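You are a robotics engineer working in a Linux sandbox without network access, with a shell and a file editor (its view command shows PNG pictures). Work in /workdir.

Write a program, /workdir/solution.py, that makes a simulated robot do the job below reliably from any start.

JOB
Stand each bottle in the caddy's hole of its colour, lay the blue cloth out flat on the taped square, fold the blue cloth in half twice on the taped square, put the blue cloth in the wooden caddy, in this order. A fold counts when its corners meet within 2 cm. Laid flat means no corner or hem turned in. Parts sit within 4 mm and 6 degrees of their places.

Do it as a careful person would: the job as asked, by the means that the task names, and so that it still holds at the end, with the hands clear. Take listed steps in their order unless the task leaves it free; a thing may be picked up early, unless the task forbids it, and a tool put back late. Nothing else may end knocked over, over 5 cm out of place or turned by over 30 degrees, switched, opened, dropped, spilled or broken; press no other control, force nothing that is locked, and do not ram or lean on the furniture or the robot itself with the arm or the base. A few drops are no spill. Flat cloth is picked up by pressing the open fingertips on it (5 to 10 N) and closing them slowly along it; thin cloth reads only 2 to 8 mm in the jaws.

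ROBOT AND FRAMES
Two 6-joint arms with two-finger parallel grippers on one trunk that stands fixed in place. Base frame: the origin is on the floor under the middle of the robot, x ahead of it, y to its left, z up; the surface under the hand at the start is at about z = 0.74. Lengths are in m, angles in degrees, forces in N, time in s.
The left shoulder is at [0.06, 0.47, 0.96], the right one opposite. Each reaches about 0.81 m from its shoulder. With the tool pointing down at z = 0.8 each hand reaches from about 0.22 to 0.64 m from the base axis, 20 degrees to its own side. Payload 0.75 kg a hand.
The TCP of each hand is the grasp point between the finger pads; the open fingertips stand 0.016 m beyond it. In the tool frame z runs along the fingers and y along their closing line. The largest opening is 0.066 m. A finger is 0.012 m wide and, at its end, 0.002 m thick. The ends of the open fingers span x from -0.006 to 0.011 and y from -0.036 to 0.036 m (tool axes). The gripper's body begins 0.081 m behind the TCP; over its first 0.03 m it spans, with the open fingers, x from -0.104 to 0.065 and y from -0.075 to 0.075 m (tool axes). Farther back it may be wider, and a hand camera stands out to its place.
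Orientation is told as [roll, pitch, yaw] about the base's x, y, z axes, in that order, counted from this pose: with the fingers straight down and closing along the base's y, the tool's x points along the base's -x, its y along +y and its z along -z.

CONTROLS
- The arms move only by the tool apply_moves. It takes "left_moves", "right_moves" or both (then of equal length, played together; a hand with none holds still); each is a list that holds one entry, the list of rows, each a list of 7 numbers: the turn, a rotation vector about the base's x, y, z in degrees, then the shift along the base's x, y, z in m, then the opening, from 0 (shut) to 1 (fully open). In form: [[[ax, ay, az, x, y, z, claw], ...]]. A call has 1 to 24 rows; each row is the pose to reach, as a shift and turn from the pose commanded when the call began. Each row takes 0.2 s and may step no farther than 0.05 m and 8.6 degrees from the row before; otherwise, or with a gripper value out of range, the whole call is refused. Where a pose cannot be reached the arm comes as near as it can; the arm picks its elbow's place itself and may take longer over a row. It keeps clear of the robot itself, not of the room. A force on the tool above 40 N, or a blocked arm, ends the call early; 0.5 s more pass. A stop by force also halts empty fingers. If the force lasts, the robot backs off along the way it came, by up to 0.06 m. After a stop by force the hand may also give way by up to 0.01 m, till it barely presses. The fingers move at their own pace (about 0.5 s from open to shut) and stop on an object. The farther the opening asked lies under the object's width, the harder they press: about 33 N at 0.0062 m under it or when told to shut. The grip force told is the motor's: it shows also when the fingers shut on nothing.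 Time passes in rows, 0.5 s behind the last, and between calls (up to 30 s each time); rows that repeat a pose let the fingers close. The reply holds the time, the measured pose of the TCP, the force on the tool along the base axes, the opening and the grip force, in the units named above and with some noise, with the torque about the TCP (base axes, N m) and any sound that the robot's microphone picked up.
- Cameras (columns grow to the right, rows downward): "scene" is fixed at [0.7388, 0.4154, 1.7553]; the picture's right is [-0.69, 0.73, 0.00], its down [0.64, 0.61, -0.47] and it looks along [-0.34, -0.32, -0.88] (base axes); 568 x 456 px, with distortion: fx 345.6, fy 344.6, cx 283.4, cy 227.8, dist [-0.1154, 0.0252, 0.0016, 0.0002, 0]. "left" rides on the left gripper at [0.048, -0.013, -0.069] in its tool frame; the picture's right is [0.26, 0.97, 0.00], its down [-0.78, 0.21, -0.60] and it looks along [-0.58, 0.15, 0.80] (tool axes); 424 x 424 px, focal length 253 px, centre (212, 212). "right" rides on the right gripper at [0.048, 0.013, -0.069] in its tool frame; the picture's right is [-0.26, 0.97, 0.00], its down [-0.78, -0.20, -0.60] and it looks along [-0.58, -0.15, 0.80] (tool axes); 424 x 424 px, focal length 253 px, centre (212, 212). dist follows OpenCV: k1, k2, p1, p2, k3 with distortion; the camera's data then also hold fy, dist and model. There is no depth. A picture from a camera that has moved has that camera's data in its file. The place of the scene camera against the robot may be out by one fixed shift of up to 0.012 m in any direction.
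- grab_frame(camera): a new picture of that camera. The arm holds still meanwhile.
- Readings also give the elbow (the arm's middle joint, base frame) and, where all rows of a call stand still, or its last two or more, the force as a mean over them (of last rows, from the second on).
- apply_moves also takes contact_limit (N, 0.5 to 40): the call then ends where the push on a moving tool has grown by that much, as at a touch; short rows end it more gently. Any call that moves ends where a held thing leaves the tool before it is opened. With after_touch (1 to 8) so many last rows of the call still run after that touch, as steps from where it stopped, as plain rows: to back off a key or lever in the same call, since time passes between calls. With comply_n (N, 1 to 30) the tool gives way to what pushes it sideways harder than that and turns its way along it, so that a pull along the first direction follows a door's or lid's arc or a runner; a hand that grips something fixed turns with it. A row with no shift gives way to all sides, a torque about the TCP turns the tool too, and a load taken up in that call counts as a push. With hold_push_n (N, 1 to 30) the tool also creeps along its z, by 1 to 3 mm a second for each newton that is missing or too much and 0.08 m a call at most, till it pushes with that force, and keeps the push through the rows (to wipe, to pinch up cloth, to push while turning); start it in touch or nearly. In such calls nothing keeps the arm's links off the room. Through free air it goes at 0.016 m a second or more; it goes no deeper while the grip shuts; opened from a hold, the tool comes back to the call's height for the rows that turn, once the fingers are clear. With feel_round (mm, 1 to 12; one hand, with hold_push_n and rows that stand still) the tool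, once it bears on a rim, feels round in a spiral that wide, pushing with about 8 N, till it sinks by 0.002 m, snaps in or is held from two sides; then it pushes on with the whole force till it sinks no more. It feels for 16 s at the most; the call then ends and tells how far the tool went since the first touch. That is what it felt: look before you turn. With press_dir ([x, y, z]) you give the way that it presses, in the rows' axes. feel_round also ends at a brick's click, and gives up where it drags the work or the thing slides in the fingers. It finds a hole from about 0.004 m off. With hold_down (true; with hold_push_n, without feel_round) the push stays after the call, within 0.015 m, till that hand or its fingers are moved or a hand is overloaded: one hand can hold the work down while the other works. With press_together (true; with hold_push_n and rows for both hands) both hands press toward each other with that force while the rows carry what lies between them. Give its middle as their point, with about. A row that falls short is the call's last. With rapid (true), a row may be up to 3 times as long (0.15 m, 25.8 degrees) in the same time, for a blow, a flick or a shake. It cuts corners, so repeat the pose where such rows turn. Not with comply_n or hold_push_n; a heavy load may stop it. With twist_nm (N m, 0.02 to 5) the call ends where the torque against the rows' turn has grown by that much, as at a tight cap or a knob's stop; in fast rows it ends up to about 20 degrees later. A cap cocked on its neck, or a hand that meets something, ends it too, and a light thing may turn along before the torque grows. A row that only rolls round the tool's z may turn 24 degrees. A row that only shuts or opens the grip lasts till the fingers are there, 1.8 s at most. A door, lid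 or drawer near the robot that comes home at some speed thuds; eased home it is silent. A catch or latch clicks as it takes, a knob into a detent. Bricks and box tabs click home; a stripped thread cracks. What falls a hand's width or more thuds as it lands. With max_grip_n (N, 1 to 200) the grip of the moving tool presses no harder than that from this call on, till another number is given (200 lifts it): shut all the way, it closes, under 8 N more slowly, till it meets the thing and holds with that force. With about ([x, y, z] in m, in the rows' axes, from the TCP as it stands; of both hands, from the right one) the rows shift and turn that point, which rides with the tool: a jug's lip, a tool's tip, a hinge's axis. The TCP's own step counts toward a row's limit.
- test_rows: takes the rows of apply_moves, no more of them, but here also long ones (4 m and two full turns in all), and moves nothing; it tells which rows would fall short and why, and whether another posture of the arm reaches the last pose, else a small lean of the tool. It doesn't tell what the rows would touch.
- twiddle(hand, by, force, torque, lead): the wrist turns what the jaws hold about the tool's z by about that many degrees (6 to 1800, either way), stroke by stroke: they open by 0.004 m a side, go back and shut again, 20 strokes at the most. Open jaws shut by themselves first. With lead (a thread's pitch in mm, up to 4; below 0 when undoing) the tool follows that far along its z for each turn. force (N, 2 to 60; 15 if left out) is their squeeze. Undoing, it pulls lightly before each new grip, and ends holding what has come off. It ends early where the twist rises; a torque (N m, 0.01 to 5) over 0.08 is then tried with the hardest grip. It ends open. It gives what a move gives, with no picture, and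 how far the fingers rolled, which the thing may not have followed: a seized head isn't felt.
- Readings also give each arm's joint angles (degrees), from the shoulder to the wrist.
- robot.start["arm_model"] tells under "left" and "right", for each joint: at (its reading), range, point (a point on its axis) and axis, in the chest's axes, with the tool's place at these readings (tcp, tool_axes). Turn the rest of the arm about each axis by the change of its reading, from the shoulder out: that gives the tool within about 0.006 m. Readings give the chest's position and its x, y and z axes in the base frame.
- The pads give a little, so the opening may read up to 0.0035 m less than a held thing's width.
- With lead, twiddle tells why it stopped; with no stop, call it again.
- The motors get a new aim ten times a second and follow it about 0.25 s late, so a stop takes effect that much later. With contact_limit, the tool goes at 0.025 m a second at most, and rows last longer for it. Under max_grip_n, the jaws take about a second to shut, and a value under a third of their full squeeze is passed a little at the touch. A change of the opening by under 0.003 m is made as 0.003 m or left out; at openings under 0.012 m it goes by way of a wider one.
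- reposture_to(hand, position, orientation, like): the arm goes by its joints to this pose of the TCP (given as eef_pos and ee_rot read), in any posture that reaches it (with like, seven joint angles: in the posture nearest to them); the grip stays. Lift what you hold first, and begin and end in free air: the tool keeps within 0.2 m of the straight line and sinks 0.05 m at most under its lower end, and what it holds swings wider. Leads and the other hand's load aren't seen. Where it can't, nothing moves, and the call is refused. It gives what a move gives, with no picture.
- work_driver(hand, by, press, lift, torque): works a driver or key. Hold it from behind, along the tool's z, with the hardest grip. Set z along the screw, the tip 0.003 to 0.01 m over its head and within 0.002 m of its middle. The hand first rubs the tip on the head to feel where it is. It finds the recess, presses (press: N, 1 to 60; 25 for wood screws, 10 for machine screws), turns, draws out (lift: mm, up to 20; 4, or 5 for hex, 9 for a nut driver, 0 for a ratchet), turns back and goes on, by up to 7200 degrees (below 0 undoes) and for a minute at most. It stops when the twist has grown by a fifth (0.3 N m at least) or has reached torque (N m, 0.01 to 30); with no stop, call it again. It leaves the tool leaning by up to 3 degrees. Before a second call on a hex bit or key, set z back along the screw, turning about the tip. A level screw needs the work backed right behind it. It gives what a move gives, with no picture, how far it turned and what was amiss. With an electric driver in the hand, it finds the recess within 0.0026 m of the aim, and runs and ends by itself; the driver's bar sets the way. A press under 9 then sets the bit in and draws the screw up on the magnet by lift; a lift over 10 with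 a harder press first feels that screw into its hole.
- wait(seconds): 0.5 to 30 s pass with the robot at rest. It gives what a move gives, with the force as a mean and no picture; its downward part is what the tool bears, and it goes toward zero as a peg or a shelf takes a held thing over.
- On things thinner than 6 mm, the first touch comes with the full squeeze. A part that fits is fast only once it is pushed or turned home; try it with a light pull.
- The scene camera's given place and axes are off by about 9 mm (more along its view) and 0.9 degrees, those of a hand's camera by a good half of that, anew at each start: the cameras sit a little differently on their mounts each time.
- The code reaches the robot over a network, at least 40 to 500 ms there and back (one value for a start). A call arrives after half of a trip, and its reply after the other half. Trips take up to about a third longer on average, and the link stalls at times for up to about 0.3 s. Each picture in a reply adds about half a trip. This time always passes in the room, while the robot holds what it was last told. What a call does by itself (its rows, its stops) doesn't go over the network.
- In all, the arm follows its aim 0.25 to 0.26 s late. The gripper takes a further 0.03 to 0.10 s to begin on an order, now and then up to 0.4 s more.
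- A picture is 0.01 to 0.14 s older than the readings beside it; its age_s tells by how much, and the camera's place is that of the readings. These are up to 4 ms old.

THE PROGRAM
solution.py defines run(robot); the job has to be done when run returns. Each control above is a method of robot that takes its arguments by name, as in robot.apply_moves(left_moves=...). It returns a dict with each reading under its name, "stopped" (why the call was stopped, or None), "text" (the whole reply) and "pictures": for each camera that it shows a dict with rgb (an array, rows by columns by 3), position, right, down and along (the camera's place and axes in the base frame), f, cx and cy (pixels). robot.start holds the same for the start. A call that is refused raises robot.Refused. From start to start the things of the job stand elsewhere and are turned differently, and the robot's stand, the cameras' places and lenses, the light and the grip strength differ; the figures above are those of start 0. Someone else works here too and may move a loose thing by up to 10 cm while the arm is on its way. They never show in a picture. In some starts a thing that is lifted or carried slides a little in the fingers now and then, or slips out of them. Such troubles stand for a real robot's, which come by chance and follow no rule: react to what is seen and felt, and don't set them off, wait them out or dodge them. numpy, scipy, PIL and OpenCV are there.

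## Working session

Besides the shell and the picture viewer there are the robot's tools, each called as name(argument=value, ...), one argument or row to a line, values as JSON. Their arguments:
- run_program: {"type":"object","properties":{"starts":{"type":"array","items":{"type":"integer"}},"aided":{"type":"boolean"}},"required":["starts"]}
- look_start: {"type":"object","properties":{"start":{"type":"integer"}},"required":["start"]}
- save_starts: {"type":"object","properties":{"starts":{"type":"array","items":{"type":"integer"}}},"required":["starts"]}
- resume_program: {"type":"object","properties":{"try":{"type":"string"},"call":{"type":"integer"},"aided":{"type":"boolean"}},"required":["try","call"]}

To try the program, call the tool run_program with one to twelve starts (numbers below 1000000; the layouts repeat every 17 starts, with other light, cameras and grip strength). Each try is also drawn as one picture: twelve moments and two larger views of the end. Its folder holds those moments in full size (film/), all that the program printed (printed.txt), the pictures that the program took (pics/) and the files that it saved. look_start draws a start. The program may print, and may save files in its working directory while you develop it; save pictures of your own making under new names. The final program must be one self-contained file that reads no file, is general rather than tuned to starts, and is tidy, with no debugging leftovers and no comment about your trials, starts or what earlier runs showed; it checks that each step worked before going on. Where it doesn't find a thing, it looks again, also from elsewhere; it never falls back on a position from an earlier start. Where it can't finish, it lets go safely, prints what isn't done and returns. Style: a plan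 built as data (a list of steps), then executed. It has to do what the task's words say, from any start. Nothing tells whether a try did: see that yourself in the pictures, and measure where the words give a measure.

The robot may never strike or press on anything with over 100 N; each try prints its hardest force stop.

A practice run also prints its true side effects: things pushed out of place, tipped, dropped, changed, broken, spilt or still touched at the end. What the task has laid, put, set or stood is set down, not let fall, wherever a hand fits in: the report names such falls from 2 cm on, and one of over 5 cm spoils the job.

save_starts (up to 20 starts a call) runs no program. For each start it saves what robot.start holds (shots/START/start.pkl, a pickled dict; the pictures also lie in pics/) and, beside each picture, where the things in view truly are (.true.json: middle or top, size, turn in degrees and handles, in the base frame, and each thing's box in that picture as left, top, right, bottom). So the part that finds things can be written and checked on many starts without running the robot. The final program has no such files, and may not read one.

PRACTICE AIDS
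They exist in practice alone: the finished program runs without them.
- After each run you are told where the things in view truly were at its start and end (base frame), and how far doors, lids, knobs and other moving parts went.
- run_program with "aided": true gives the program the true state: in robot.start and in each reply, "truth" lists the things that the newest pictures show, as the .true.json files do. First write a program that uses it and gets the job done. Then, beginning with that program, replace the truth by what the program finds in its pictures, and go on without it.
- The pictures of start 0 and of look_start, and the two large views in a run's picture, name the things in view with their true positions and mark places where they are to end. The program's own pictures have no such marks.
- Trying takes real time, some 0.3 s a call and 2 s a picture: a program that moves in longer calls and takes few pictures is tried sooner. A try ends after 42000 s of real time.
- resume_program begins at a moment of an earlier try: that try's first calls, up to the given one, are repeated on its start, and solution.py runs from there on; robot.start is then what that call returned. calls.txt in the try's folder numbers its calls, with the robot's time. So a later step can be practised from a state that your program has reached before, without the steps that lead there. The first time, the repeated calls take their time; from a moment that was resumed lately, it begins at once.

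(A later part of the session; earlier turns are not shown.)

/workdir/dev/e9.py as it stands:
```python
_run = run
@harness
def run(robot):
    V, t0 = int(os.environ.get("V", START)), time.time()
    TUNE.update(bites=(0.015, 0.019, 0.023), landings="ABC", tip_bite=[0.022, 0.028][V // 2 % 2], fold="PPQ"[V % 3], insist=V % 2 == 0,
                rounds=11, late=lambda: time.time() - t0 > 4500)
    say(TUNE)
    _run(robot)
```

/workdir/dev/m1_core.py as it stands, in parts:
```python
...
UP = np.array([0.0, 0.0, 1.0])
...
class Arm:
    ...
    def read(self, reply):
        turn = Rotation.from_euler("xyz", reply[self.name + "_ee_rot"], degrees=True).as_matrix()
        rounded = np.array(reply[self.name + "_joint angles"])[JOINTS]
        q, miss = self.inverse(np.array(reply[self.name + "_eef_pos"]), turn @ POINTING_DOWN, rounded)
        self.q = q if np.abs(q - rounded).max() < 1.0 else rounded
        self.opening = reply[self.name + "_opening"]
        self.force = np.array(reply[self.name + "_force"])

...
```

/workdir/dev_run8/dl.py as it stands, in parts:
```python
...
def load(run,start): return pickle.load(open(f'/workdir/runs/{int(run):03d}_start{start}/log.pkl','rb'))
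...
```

```bash
cd /workdir
cat > dev/t50.py <<'E'
"""spread statistics of a run"""
import sys,re,glob,ast,numpy as np
run=sys.argv[1]
for f in sorted(glob.glob(f'/workdir/runs/{run}_start*/out.txt')):
    L=open(f).read().split('\n'); print('==',f.split('/')[-2], re.findall(r"'tip_bite': [0-9.]+|'fold': '.'",L[0]))
    cur=''
    for l in L:
        t=l.split('] ',1)[-1].strip()
        if t.startswith('SPREAD'): m=t.split(); cur=f'S{m[1]} b{float(m[3])*1000:.0f} s{m[5]}'
        elif t.startswith('OPEN UP'): cur='O'
        elif t.startswith('FETCH'): cur='F'
        elif t.startswith('FOLD 1'): cur='F1'
        elif t.startswith('FOLD 2'): cur='F2 '+t.split()[-1]
        elif t.startswith('STOW'): cur='STOW'
        elif t.startswith('shut'): cur+=' '+t.split()[1][0]+t.split()[5]
        elif t.startswith('TRAIL'): cur+=' T'+t.split()[1]
        elif t.startswith('MISHAP') and cur: cur+=' !'+('left' if 'left the tool' in t else 'miss' if 'caught' in t else t[-30:])
        elif t.startswith('SURVEY') or t.startswith('END'):
            C=np.array(ast.literal_eval(re.search(r'\[\[.*?\]\]',t).group(0)))
            D=np.linalg.norm(C[:,None]-C,axis=2)[np.triu_indices(4,1)].round().astype(int)
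            if t.startswith('END'): print('  ',cur,'-> END',D); cur=''; continue
            op=float(t.split()[2]); tail=t.split('area')[1].replace(' ','')
            o=np.argsort(np.arctan2(*(C[:,:2]-C[:,:2].mean(0)).T[::-1]))
            print('  ',l.split()[0],cur,'->',op,*([tail[4:],'z',C[o,2]] if op>0.85 else [tail[4:],np.sort(D)[:2]] if cur.startswith('F1') else [tail[4:],D] if cur.startswith(('F2','STOW')) else [])); cur=''
E
python3 dev/t50.py 026
```

```text
== 026_start24 ["'tip_bite': 0.022", "'fold': 'P'"]
   [117  -> 0.28
   [137 F l4.3 -> 0.19
   [167 O l10.7 T0.247 r3.1 !left -> 0.36
   [180 O l0.0 !miss -> 0.36
   [214 O r1.7 T0.343 l2.2 -> 0.52
   [230 SB b15 s-1 l0.0 r1.8 !miss -> 0.52
   [245 SA b15 s-1 l6.8 r1.7 !left -> 0.52
   [263 SB b15 s-1 l2.3 r0.0 !miss -> 0.53
   [286 SA b19 s-1 l1.4 r2.3 -> 1.0 [[251,278],-1,[7,3,17,7]] z [1 3 1 6]
   [311 SC b23 s1 l2.5 r2.0 -> 0.95 [[252,277],1,[8,2,20,8]] z [1 3 2 6]
   [335 SA b15 s1 l2.3 r2.0 -> 0.98 [[256,277],-4,[8,4,20,7]] z [1 2 3 5]
   [359 SA b23 s-1 l1.8 r7.3 -> 1.0 [[256,276],2,[2,14,4,11]] z [ 6 11  1 13]
   [378 F1 l2.1 r2.3 -> 0.52 [[126,278],-58,[4,10,6,3]] [17 24]
   [392 F2 7.0 l2.9 r2.5 !miss -> 0.51 [[129,274],-64,[7,8,10,6]] [262 274  25  17 250 262]
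   [406 F2 10.0 l3.0 r2.2 !miss -> 0.51 [[274,131],22,[9,9,5,7]] [261 274  24  20 247 261]
   [420 F2 5.0 l3.6 r2.2 !miss -> 0.5 [[273,129],23,[8,9,6,6]] [256 272  25  25 244 261]
   [440 F2 7.0 l6.2 r2.3 -> 0.29 [[168,142],0,[34,8,22,27]] [11 52 61 52 57 27]
== 026_start25 ["'tip_bite': 0.022", "'fold': 'P'"]
   [112  -> 0.37
   [134 F l5.2 -> 0.27
   [172 O r8.5 T0.275 l1.9 -> 0.51
   [199 SA b19 s-1 l4.4 r5.9 -> 0.89 [[270,257],4,[7,43,8,5]] z [1 1 1 1]
   [226 SB b23 s-1 l7.8 r7.8 -> 0.99 [[277,257],0,[8,6,3,8]] z [8 1 1 1]
   [243 SA b15 s-1 l4.4 r1.5 !left -> 0.39
   [256 O r0.0 !miss -> 0.4
   [268 O r5.9 !left -> 0.43
   [298 O l1.9 T0.258 r0.0 !miss -> 0.32
   [333 O l1.5 T0.348 r1.5 -> 0.63
   [351 SB b15 s-1 l5.2 r3.0 !left -> 0.62
   [378 SA b23 s-1 l7.8 r2.2 -> 1.0 [[256,276],9,[8,12,4,5]] z [ 4 13  2  1]
   [398 F1 l2.2 r2.2 -> 0.52 [[127,279],-57,[4,16,5,3]] [ 4 15]
   [418 F2 7.0 l4.4 r4.1 -> 0.25 [[141,130],4,[9,6,19,8]] [20 12  9 18 19  4]
   STOW r5.9 -> END [45 41 18 28 36 24]
   [441  -> 0.28
== 026_start26 ["'tip_bite': 0.028", "'fold': 'Q'"]
   [125  -> 0.31
   [144 F l5.1 -> 0.26
   [183 O l6.7 T0.263 r1.8 -> 0.56
   [212 SA b15 s-1 l2.5 r6.2 -> 0.91 [[273,253],-17,[6,10,24,18]] z [ 1 10  1  1]
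   [240 SB b23 s-1 l8.3 r8.7 -> 1.0 [[276,257],-1,[2,3,5,8]] z [ 2  2 11  2]
   [256 SA b15 s1 l4.8 r6.4 !left -> 1.0 [[274,257],0,[2,5,9,7]] z [ 2  3 12  2]
   [280 F1 l1.8 r2.5 -> 0.52 [[154,255],-18,[8,19,18,5]] [ 24 144]
   [297 F2 7.0 l2.3 r6.4 !miss -> 0.54 [[160,249],-20,[7,22,16,5]] [ 23 228 183 249 205 140]
   [314 F2 10.0 l2.3 r2.5 !miss -> 0.54 [[158,250],-24,[4,22,15,5]] [ 23 229 182 250 206 135]
   [332 F2 5.0 l2.3 r2.1 !miss -> 0.53 [157,249],-30,[7,20,14,6]] [ 23 232 182 252 205 127]
   [355 F2 7.0 l2.3 r3.0 -> 0.32 [[156,161],2,[25,16,7,29]] [39 41 60  5 95 98]
   [392 O l6.0 T0.271 r2.3 -> 0.39
   [432 O r5.7 T0.263 l1.8 -> 0.6
   [459 SB b15 s-1 l9.2 r6.2 -> 1.0 [[256,276],7,[9,12,5,5]] z [ 9 13  1  2]
== 026_start27 ["'tip_bite': 0.028", "'fold': 'P'"]
   [117  -> 0.3
   [140 F l6.7 -> 0.27
   [180 O l2.2 T0.254 r8.3 -> 0.42
   [207 O l1.9 T0.325 r8.6 !left -> 0.4
   [246 O l5.4 T0.269 r6.1 -> 0.45
   [302 O l8.0 T0.226 r1.3 T0.296 l8.0 -> 0.5
   [320 SC b15 s-1 l4.5 r2.2 !left -> 0.48
   [347 SA b19 s-1 l7.7 r1.9 -> 0.99 [[257,276],5,[6,14,2,5]] z [1 1 6 1]
   [373 SB b23 s1 l6.1 r5.4 -> 1.0 [[258,277],-1,[5,10,7,6]] z [1 1 1 1]
   [395 F1 l2.6 r2.2 -> 0.52 [[129,277],-59,[12,8,5,4]] [ 3 11]
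   [418 F2 7.0 l2.9 r2.6 -> 0.29 [[160,142],-2,[26,5,19,26]] [12 41 40 47 45  9]
== 026_start28 ["'tip_bite': 0.022", "'fold': 'P'"]
   [116  -> 0.32
   [135 F l9.4 -> 0.22
   [150 O l4.0 !left -> 0.25
   [190 O l1.8 T0.305 r1.6 -> 0.69
   [203 O r0.0 !miss -> 0.71
   [234 O l6.2 T0.294 r0.0 !miss -> 0.38
   [246 O r6.1 !left -> 0.41
   [283 O r1.4 T0.34 l1.6 -> 1.0 [[276,256],3,[5,5,5,8]] z [2 5 6 1]
   [298 SB b23 s-1 l0.0 r1.8 !miss -> 1.0 [[278,255],3,[14,4,5,4]] z [9 3 6 1]
   [313 SC b19 s-1 l0.0 r8.8 !miss -> 0.98 [[276,255],4,[16,4,5,3]] z [12  3  6  1]
   [350 O l1.9 T0.307 r6.6 -> 0.55
   [368 O r0.0 !miss -> 0.58
== 026_start29 ["'tip_bite': 0.022", "'fold': 'Q'"]
   [118  -> 0.47
   [137 F l7.6 -> 0.26
   [150 O l0.0 !miss -> 0.31
   [205 O l2.0 T0.217 r4.7 T0.272 l2.5 -> 0.62
   [223 SC b15 s-1 l3.4 r3.4 !left -> 0.64
   [244 SB b19 s-1 l1.4 r4.0 !left -> 0.35
   [257 O r0.0 !miss -> 0.36
   [269 O r4.5 !left -> 0.37
   [302 O r1.8 T0.33 l1.6 -> 0.63
   [328 SC b23 s-1 l3.4 r7.2 -> 0.98 [[273,255],-8,[12,3,15,8]] z [10  1  1  4]
   [347 SA b15 s-1 l8.5 r5.0 !left -> 0.98 [[272,256],-9,[13,11,15,6]] z [12  1  1  4]
   [366 SC b19 s-1 l1.4 r6.5 !left -> 0.41
== 026_start30 ["'tip_bite': 0.028", "'fold': 'P'"]
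   [144  -> 0.32
   [166 F l3.3 -> 0.24
   [186 O l6.2 !ing cloth shows no tip to take -> 0.2
   [214 O l6.8 T0.305 r5.5 !left -> 0.54
   [243 SB b15 s-1 l7.5 r3.5 -> 0.89 [[258,242],4,[3,5,3,6]] z [ 4 21  1  1]
   [272 SB b23 s-1 l7.7 r2.4 -> 0.88 [[259,240],3,[5,2,8,3]] z [1 1 1 1]
   [291 SA b19 s-1 l0.0 r2.2 !miss -> 0.88 [[255,240],6,[8,3,9,3]] z [1 1 1 1]
   [320 SC b19 s1 l1.8 r5.9 -> 0.99 [[259,278],0,[5,10,19,3]] z [6 1 1 1]
   [337 SA b23 s-1 l0.0 r1.5 !miss -> 0.99 [[256,274],-3,[20,9,9,5]] z [19  1  1  1]
   [353 SC b19 s-1 l0.0 r2.0 !miss -> 0.99 [[258,274],-1,[29,10,9,3]] z [22  1  1  1]
   [380 SC b19 s-1 l4.4 r1.8 -> 0.86 [[225,276],-1,[6,6,22,16]] z [ 1 20 43 14]
   [424 O r1.8 T0.272 l5.7 -> 0.36
== 026_start31 ["'tip_bite': 0.028", "'fold': 'P'"]
   [107  -> 0.32
   [126 F l6.5 -> 0.36
   [160 O r1.5 T0.3 l1.9 -> 0.87 [[242,256],-1,[3,3,16,9]] z [ 5 14 40  7]
   [175 SC b23 s1 l0.0 r0.0 !miss -> 0.86 [[238,256],-2,[3,8,9,12]] z [ 4  4 22  7]
   [194 SC b15 s-1 l8.4 r6.5 !left -> 0.87 [[241,253],1,[3,7,16,7]] z [ 3  4 39  1]
   [213 SB b23 s-1 l2.3 r0.0 !miss -> 0.85
   [227 SA b15 s1 l0.8 r0.0 !miss -> 0.86 [[236,255],1,[8,4,9,8]] z [8 5 8 3]
   [266 O r2.3 T0.268 l7.2 -> 0.66
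   [295 SB b23 s-1 l8.4 r1.9 -> 1.0 [[275,257],-5,[7,10,10,5]] z [1 1 9 2]
   [317 F1 l2.3 r2.3 -> 0.51 [[136,259],-60,[14,6,7,5]] [9 9]
   [337 F2 7.0 l2.3 r3.4 -> 0.27 [[133,140],6,[7,10,17,12]] [11  9 11  4 20 17]
   STOW r6.8 -> END [ 90 200   7 171  85 195]
   [358  -> 0.43
   [377 F r2.7 -> 0.22
   [390 O l0.0 !miss -> 0.23
   [429 O l2.3 T0.274 r7.6 -> 0.51
== 026_start32 ["'tip_bite': 0.022", "'fold': 'Q'"]
   [125  -> 0.25
   [144 F l8.6 -> 0.25
   [177 O l2.4 T0.259 r4.0 !left -> 0.38
   [215 O l2.4 T0.32 r7.2 -> 0.7
   [241 SA b23 s1 l11.6 r2.4 -> 0.72
   [267 SA b15 s-1 l2.4 r1.7 -> 0.99 [[256,276],1,[7,3,15,3]] z [ 3  3 17  1]
   [293 SC b15 s-1 l3.6 r1.2 -> 0.99 [[253,276],5,[5,11,7,8]] z [1 1 1 1]
   [317 F1 l3.9 r4.4 -> 0.53 [[129,278],-21,[8,7,4,6]] [6 7]
   [334 F2 7.0 l2.3 r6.1 !miss -> 0.52 [[130,275],-24,[9,6,6,7]] [265 274   5   9 268 277]
   [354 F2 10.0 l3.2 r3.7 -> 0.27 [[144,130],3,[6,10,8,4]] [15  6  3 13 15  4]
   STOW r5.8 -> END [11  8  6  7 10  4]
== 026_start33 ["'tip_bite': 0.022", "'fold': 'P'"]
   [106  -> 0.28
   [125 F l7.9 -> 0.28
   [153 O l5.6 T0.23 r0.0 !miss -> 0.47
   [167 SB b19 s-1 l1.8 r0.0 !miss -> 0.47
   [182 SB b23 s-1 l8.6 r0.0 !miss -> 0.48
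   [199 SA b19 s-1 l1.6 r0.0 !miss -> 0.47
   [215 SA b19 s-1 l1.6 r0.0 !miss -> 0.47
   [252 O l1.6 T0.354 r2.0 -> 0.98 [[257,276],6,[4,39,6,5]] z [6 1 6 1]
   [269 SB b15 s-1 l0.9 r0.0 !miss -> 0.97 [[255,274],5,[3,35,3,7]] z [4 1 6 5]
   [296 SA b23 s-1 l3.2 r8.6 -> 1.0 [[258,276],-2,[18,5,10,5]] z [19  2 13  1]
   [321 SC b15 s1 l1.6 r1.8 -> 1.0 [[256,278],-2,[14,5,9,4]] z [14  3  7  1]
   [340 F1 l2.3 r2.3 -> 0.53 [[127,278],-59,[6,3,5,6]] [ 9 10]
   [362 F2 7.0 l7.9 r2.3 -> 0.34 [[188,179],-1,[52,3,54,33]] [  9 150 153 141 145  15]
   [411 O r3.2 T0.239 l1.4 T0.31 r2.9 -> 0.65
== 026_start34 ["'tip_bite': 0.028", "'fold': 'P'"]
   [107  -> 0.31
   [129 F l4.3 -> 0.33
   [143 O r0.0 !miss -> 0.42
   [181 O l1.8 T0.304 r1.6 -> 0.47
   [206 SB b23 s-1 l2.4 r2.7 -> 0.96 [[254,274],-2,[15,1,15,6]] z [5 9 8 1]
   [232 SC b19 s-1 l7.5 r1.1 -> 0.88 [[225,276],3,[2,6,6,13]] z [ 4 15 20 12]
   [256 SC b15 s-1 l1.9 r2.2 -> 0.99 [[253,277],-1,[8,4,9,7]] z [ 8  6  1 11]
   [279 F1 l2.4 r2.6 -> 0.51 [[125,279],-57,[13,11,8,3]] [ 7 17]
   [293 F2 7.0 l2.2 r2.1 !miss -> 0.5 [[127,269],-60,[7,6,7,4]] [260 271   5  12 259 270]
   [311 F2 10.0 l2.1 r1.9 !miss -> 0.5 [[128,271],-61,[7,6,7,8]] [253 271   5  19 255 273]
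   [326 F2 5.0 l2.6 r2.1 !miss -> 0.5 [[127,268],-62,[5,5,9,6]] [242 262   7  21 247 268]
   [350 F2 7.0 l1.9 r2.2 -> 0.29 [[178,145],0,[36,12,40,31]] [50 72 97 78 98 29]
   [385 O r8.2 T0.255 l1.8 -> 0.51
   [416 SC b23 s-1 l5.8 r8.2 -> 0.99 [[273,254],2,[7,9,3,4]] z [4 5 7 4]
   [435 F1 l2.6 r2.6 -> 0.52 [[137,255],-59,[13,6,3,5]] [ 8 14]
== 026_start35 ["'tip_bite': 0.028", "'fold': 'Q'"]
```

```bash
cd /workdir; cat > dev/t51.py <<'E'
"""hem pinch table: bite, sense, landing, op at shut, op after lift, distance of nearest corner, corner z afterwards"""
import sys,re,glob,ast,numpy as np
rows=[]
for f in sorted(glob.glob(f'/workdir/runs/{sys.argv[1]}_start*/out.txt')):
    cur=None
    for l in open(f):
        t=l.split('] ',1)[-1].strip(); m=t.split()
        if t.startswith('SPREAD'): cur=dict(run=f.split('/')[-2][9:],n=l.split()[0][1:],land=m[1],bite=round(float(m[3])*1000),sense=m[5],h={'left':{},'right':{}})
        elif cur is None: continue
        elif t.startswith('shut'): cur['h'][m[1]].update(shut=float(m[5]),lean=m[3],off=t.split('off')[1].split('slid')[0].strip(),F=t.split('F')[1].strip())
        elif t.startswith('hold'):
            d=ast.literal_eval(t.split('corners at')[1].strip()); cur['h'][m[1]].update(up=float(m[3]),k=int(np.argmin(d)),d=min(d))
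        elif t.startswith('MISHAP'): cur['bad']=True
        elif t.startswith('SURVEY'):
            C=np.array(ast.literal_eval(re.search(r'\[\[.*?\]\]',t).group(0)))
            for h,e in cur['h'].items():
                if 'shut' in e: rows.append((cur['bite'],e['shut'],f"{cur['run']}:{cur['n']} {h[0]} {cur['land']} s{cur['sense']} lean {e['lean']} up {e.get('up')} d {e.get('d')} z {C[e['k'],2] if 'k' in e and not cur.get('bad') else None}"))
            cur=None
for r in sorted(rows): print(*r)
E
python3 dev/t51.py 026
```

```text
15 0.0 24:214 l B s-1 lean 24 up None d None z None
15 0.0 24:245 r B s-1 lean 24 up None d None z None
15 0.0 31:213 r A s1 lean 16 up None d None z None
15 0.0 33:252 r B s-1 lean 16 up None d None z None
15 0.8 31:213 l A s1 lean 16 up None d None z None
15 0.9 33:252 l B s-1 lean 16 up None d None z None
15 1.2 32:267 r C s-1 lean 16 up 1.2 d 13 z 1
15 1.5 25:226 r A s-1 lean 16 up None d None z None
15 1.6 33:296 l C s1 lean 24 up 1.6 d 22 z 7
15 1.7 24:230 r A s-1 lean 16 up None d None z None
15 1.7 32:241 r A s-1 lean 16 up 1.6 d 20 z 3
15 1.8 24:214 r B s-1 lean -16 up None d None z None
15 1.8 33:296 r C s1 lean 16 up 1.6 d 22 z 3
15 1.9 34:232 l C s-1 lean 16 up 1.8 d 18 z 1
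15 2.0 24:311 r A s1 lean 24 up 1.8 d 18 z 2
15 2.2 27:302 r C s-1 lean 16 up None d None z None
15 2.2 34:232 r C s-1 lean 16 up 1.8 d 15 z 6
15 2.3 24:245 l B s-1 lean 8 up None d None z None
15 2.3 24:311 l A s1 lean 16 up 2.3 d 14 z 3
15 2.4 32:241 l A s-1 lean 16 up 2.3 d 8 z 17
15 2.5 26:183 l A s-1 lean 16 up 2.3 d 56 z 1
15 3.0 25:333 r B s-1 lean 16 up None d None z None
15 3.4 29:205 l C s-1 lean 16 up None d None z None
15 3.4 29:205 r C s-1 lean 16 up None d None z None
15 3.5 30:214 r B s-1 lean 16 up 3.1 d 11 z 21
15 3.6 32:267 l C s-1 lean 16 up 1.8 d 15 z 1
15 4.4 25:226 l A s-1 lean 16 up None d None z None
15 4.5 27:302 l C s-1 lean 16 up None d None z None
15 4.8 26:240 l A s1 lean 16 up None d None z None
15 5.0 29:328 r A s-1 lean 0 up None d None z None
15 5.2 25:333 l B s-1 lean 16 up None d None z None
15 6.2 26:183 r A s-1 lean 16 up 0.9 d 12 z 10
15 6.2 26:432 r B s-1 lean 16 up 2.3 d 12 z 13
15 6.4 26:240 r A s1 lean 16 up None d None z None
15 6.5 31:175 r C s-1 lean 16 up None d None z None
15 6.8 24:230 l A s-1 lean 16 up None d None z None
15 7.5 30:214 l B s-1 lean 16 up 1.8 d 17 z 1
15 8.4 31:175 l C s-1 lean 16 up None d None z None
15 8.5 29:328 l A s-1 lean 24 up None d None z None
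15 9.2 26:432 l B s-1 lean 16 up 2.1 d 17 z 1
19 0.0 28:298 l C s-1 lean 16 up None d None z None
19 0.0 30:272 l A s-1 lean 16 up None d None z None
19 0.0 30:337 l C s-1 lean 16 up None d None z None
19 0.0 33:153 r B s-1 lean 16 up None d None z None
19 0.0 33:182 r A s-1 lean 16 up None d None z None
19 0.0 33:199 r A s-1 lean 16 up None d None z None
19 1.1 34:206 r C s-1 lean 16 up 1.1 d 13 z 15
19 1.4 24:263 l A s-1 lean 16 up 1.2 d 12 z 1
19 1.4 29:223 l B s-1 lean 16 up 1.4 d 3 z None
19 1.4 29:347 l C s-1 lean 16 up None d None z None
19 1.6 33:182 l A s-1 lean 16 up None d None z None
19 1.6 33:199 l A s-1 lean 16 up None d None z None
19 1.8 30:291 l C s1 lean 16 up 1.8 d 4 z 1
19 1.8 30:353 r C s-1 lean 16 up 1.8 d 12 z 20
19 1.8 33:153 l B s-1 lean 16 up None d None z None
19 1.9 27:320 r A s-1 lean 16 up 1.6 d 36 z 1
19 2.0 30:337 r C s-1 lean 16 up None d None z None
19 2.2 30:272 r A s-1 lean 16 up None d None z None
19 2.3 24:263 r A s-1 lean 16 up 2.3 d 28 z 3
19 4.0 29:223 r B s-1 lean 16 up 1.8 d 28 z None
19 4.4 25:172 l A s-1 lean 32 up 2.2 d 21 z 1
19 4.4 30:353 l C s-1 lean 16 up 1.8 d 21 z 43
19 5.9 25:172 r A s-1 lean 16 up 1.9 d 32 z 1
19 5.9 30:291 r C s1 lean 24 up 1.8 d 18 z 1
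19 6.5 29:347 r C s-1 lean 16 up None d None z None
19 7.5 34:206 l C s-1 lean 16 up 2.4 d 17 z 20
19 7.7 27:320 l A s-1 lean 16 up 2.2 d 14 z 6
19 8.8 28:298 r C s-1 lean 16 up None d None z None
23 0.0 28:283 l B s-1 lean 16 up None d None z None
23 0.0 30:320 l A s-1 lean 16 up None d None z None
23 0.0 31:160 l C s1 lean 24 up None d None z None
23 0.0 31:160 r C s1 lean 16 up None d None z None
23 0.0 31:194 r B s-1 lean 16 up None d None z None
23 0.0 33:167 r B s-1 lean 16 up None d None z None
23 1.5 30:320 r A s-1 lean 16 up None d None z None
23 1.8 24:335 l A s-1 lean 16 up 1.7 d 22 z 1
23 1.8 28:283 r B s-1 lean 16 up None d None z None
23 1.9 31:266 r B s-1 lean 16 up 1.9 d 5 z 1
23 2.0 24:286 r C s1 lean 32 up 2.0 d 30 z 3
23 2.2 25:351 r A s-1 lean 16 up 1.9 d 13 z 13
23 2.3 31:194 l B s-1 lean 16 up None d None z None
23 2.4 30:243 r B s-1 lean 16 up 2.2 d 28 z 1
23 2.4 32:215 r A s1 lean 24 up 2.3 d 56 z 5
23 2.4 34:181 l B s-1 lean 24 up 2.4 d 20 z 8
23 2.5 24:286 l C s1 lean 32 up 2.5 d 16 z 2
23 2.7 34:181 r B s-1 lean 8 up 2.6 d 15 z 9
23 3.2 33:269 l A s-1 lean 16 up 1.8 d 5 z 13
23 3.4 29:302 l C s-1 lean 16 up 1.6 d 22 z 1
23 5.4 27:347 r B s1 lean 32 up 1.9 d 11 z 1
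23 5.8 34:385 l C s-1 lean 16 up 1.9 d 15 z 7
23 6.1 27:347 l B s1 lean 16 up 1.6 d 26 z 1
23 7.2 29:302 r C s-1 lean 16 up 1.8 d 13 z 1
23 7.3 24:335 r A s-1 lean 16 up 2.2 d 9 z 11
23 7.7 30:243 l B s-1 lean 16 up 1.3 d 6 z 1
23 7.8 25:199 l B s-1 lean 16 up 0.7 d 14 z 1
23 7.8 25:199 r B s-1 lean 16 up 0.7 d 11 z 1
23 7.8 25:351 l A s-1 lean 16 up 1.9 d 17 z 2
23 8.2 34:385 r C s-1 lean 24 up 2.2 d 16 z 5
23 8.3 26:212 l B s-1 lean 16 up 0.9 d 14 z 11
23 8.4 31:266 l B s-1 lean 16 up 1.9 d 12 z 9
23 8.6 33:167 l B s-1 lean 16 up None d None z None
23 8.6 33:269 r A s-1 lean 16 up 2.3 d 16 z 2
23 8.7 26:212 r B s-1 lean 16 up 1.2 d 8 z 2
23 11.6 32:215 l A s1 lean 16 up 3.6 d 34 z 11
```

```bash
cd /workdir; cat dev/t41.py dev/t40.py; python3 - <<'E'
import pickle,numpy as np
c=pickle.load(open('/workdir/runs/026_start25/calls.pkl','rb'))['calls']
for i in range(204,226):
    n,k,r=c[i]
    if n=='apply_moves': print(i+1,len(list(k.values())[0][0]),r['t'],[ (r[h+'_opening'],r[h+'_grip_force'],r[h+'_force'][2]) for h in ('left','right')])
E
```

```text
from dl import *
# t41.py run:start:tags ... cols size -> crops about the fingertips
ims=[]
for a in sys.argv[1:-2]:
    r,s,ns=a.split(':'); L=load(r,s)
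    for e in L:
        if e['tag'] in ns.split(',') or str(e['n']) in ns.split(','):
            v=view_of(e); c=v.project(e['hands'][e['cam']][0]); im=np.ascontiguousarray(v.rgb[...,::-1])
            im=cv2.resize(cv2.getRectSubPix(im,(200,200),(float(c[0]),float(c[1]))),(500,500),interpolation=cv2.INTER_CUBIC)
            im=(255*(im/255.)**0.6).astype(np.uint8)
            cv2.putText(im,f"{r}/{s} {e['n']} {e['tag']}",(4,22),0,0.7,(0,0,255),2); ims.append(im)
save(ims,int(sys.argv[-2]),int(sys.argv[-1]))
from dl import *
# t40.py run:start:n,n ... cols size  -> raw pictures
ims=[]
for a in sys.argv[1:-2]:
    r,s,ns=a.split(':'); L=load(r,s)
    for n in ns.split(','):
        for e in L:
            if str(e['n'])==n or e['tag']==n:
                im=draw(e,'raw',f'{r}/{s}'); ims.append(cv2.resize(im,None,fx=2,fy=2,interpolation=cv2.INTER_CUBIC))
save(ims,int(sys.argv[-2]),int(sys.argv[-1]))
205 4 295.1 [(0.0429, 0.1, 2.5), (0.0429, 0.1, 2.8)]
206 1 295.9 [(0.0429, 0.1, 4.7), (0.0429, 0.1, 3.8)]
207 3 297.1 [(0.0429, 0.1, 13.9), (0.0429, 0.0, 11.1)]
208 8 304.4 [(0.0078, 5.9, 13.1), (0.0078, 11.0, 10.0)]
209 3 306.1 [(0.0007, 25.1, -5.0), (0.0007, 32.5, -5.0)]
212 12 309.3 [(0.0007, 26.5, 2.5), (0.0007, 32.7, 2.6)]
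213 2 310.4 [(0.0007, 25.6, 2.9), (0.0007, 32.7, 1.3)]
214 2 311.4 [(0.0007, 26.2, 1.8), (0.0007, 33.1, 3.1)]
215 2 312.3 [(0.0007, 26.3, 1.4), (0.0007, 32.8, 3.6)]
217 24 317.9 [(0.0011, 26.4, 2.5), (0.0007, 33.2, 3.4)]
218 1 318.8 [(0.0011, 26.2, 2.9), (0.0007, 32.6, 2.4)]
221 9 321.4 [(0.0303, 0.0, -4.1), (0.03, 0.1, -3.2)]
224 9 324.1 [(0.0659, 0.1, 2.8), (0.0659, 0.1, 3.7)]
```

```bash
cd /workdir; ls; ls dev | head -100; wc -l dev/m*.py
```

```text
dev
dev_run7
dev_run8
pics
runs
shots
solution.py
start0
tmp
build.py
cam.py
devlog.py
dl.py
e1.py
e2.py
e5.py
e6.py
e7.py
e8.py
e9.py
kin.py
lib0.py
m1_core.py
m2_see_bottles.py
m3_see_cloth.py
m4_bottles.py
m5_cloth.py
m6_plan.py
mock.py
o.sh
old
q.sh
r1.py
r1a.py
r2.py
r3.py
r4.py
r5.py
r6.py
r7.py
rq.py
sheet.py
t1.py
t10.py
t11.py
t12.py
t13.py
t14.py
t15.py
t16.py
t17.py
t18.py
t19.py
t2.py
t20.py
t21.py
t22.py
t23.py
t24.py
t25.py
t26.py
t27.py
t28.py
t29.py
t3.py
t30.py
t31.py
t32.py
t33.py
t34.py
t35.py
t36.py
t4.py
t40.py
t41.py
t42.py
t43.py
t44.py
t45.py
t5.py
t50.py
t51.py
t6.py
t7.py
t8.py
t9.py
x0.py
   711 dev/m1_core.py
   284 dev/m2_see_bottles.py
   123 dev/m3_see_cloth.py
   183 dev/m4_bottles.py
   522 dev/m5_cloth.py
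    63 dev/m6_plan.py
    77 dev/mock.py
  1963 total
```

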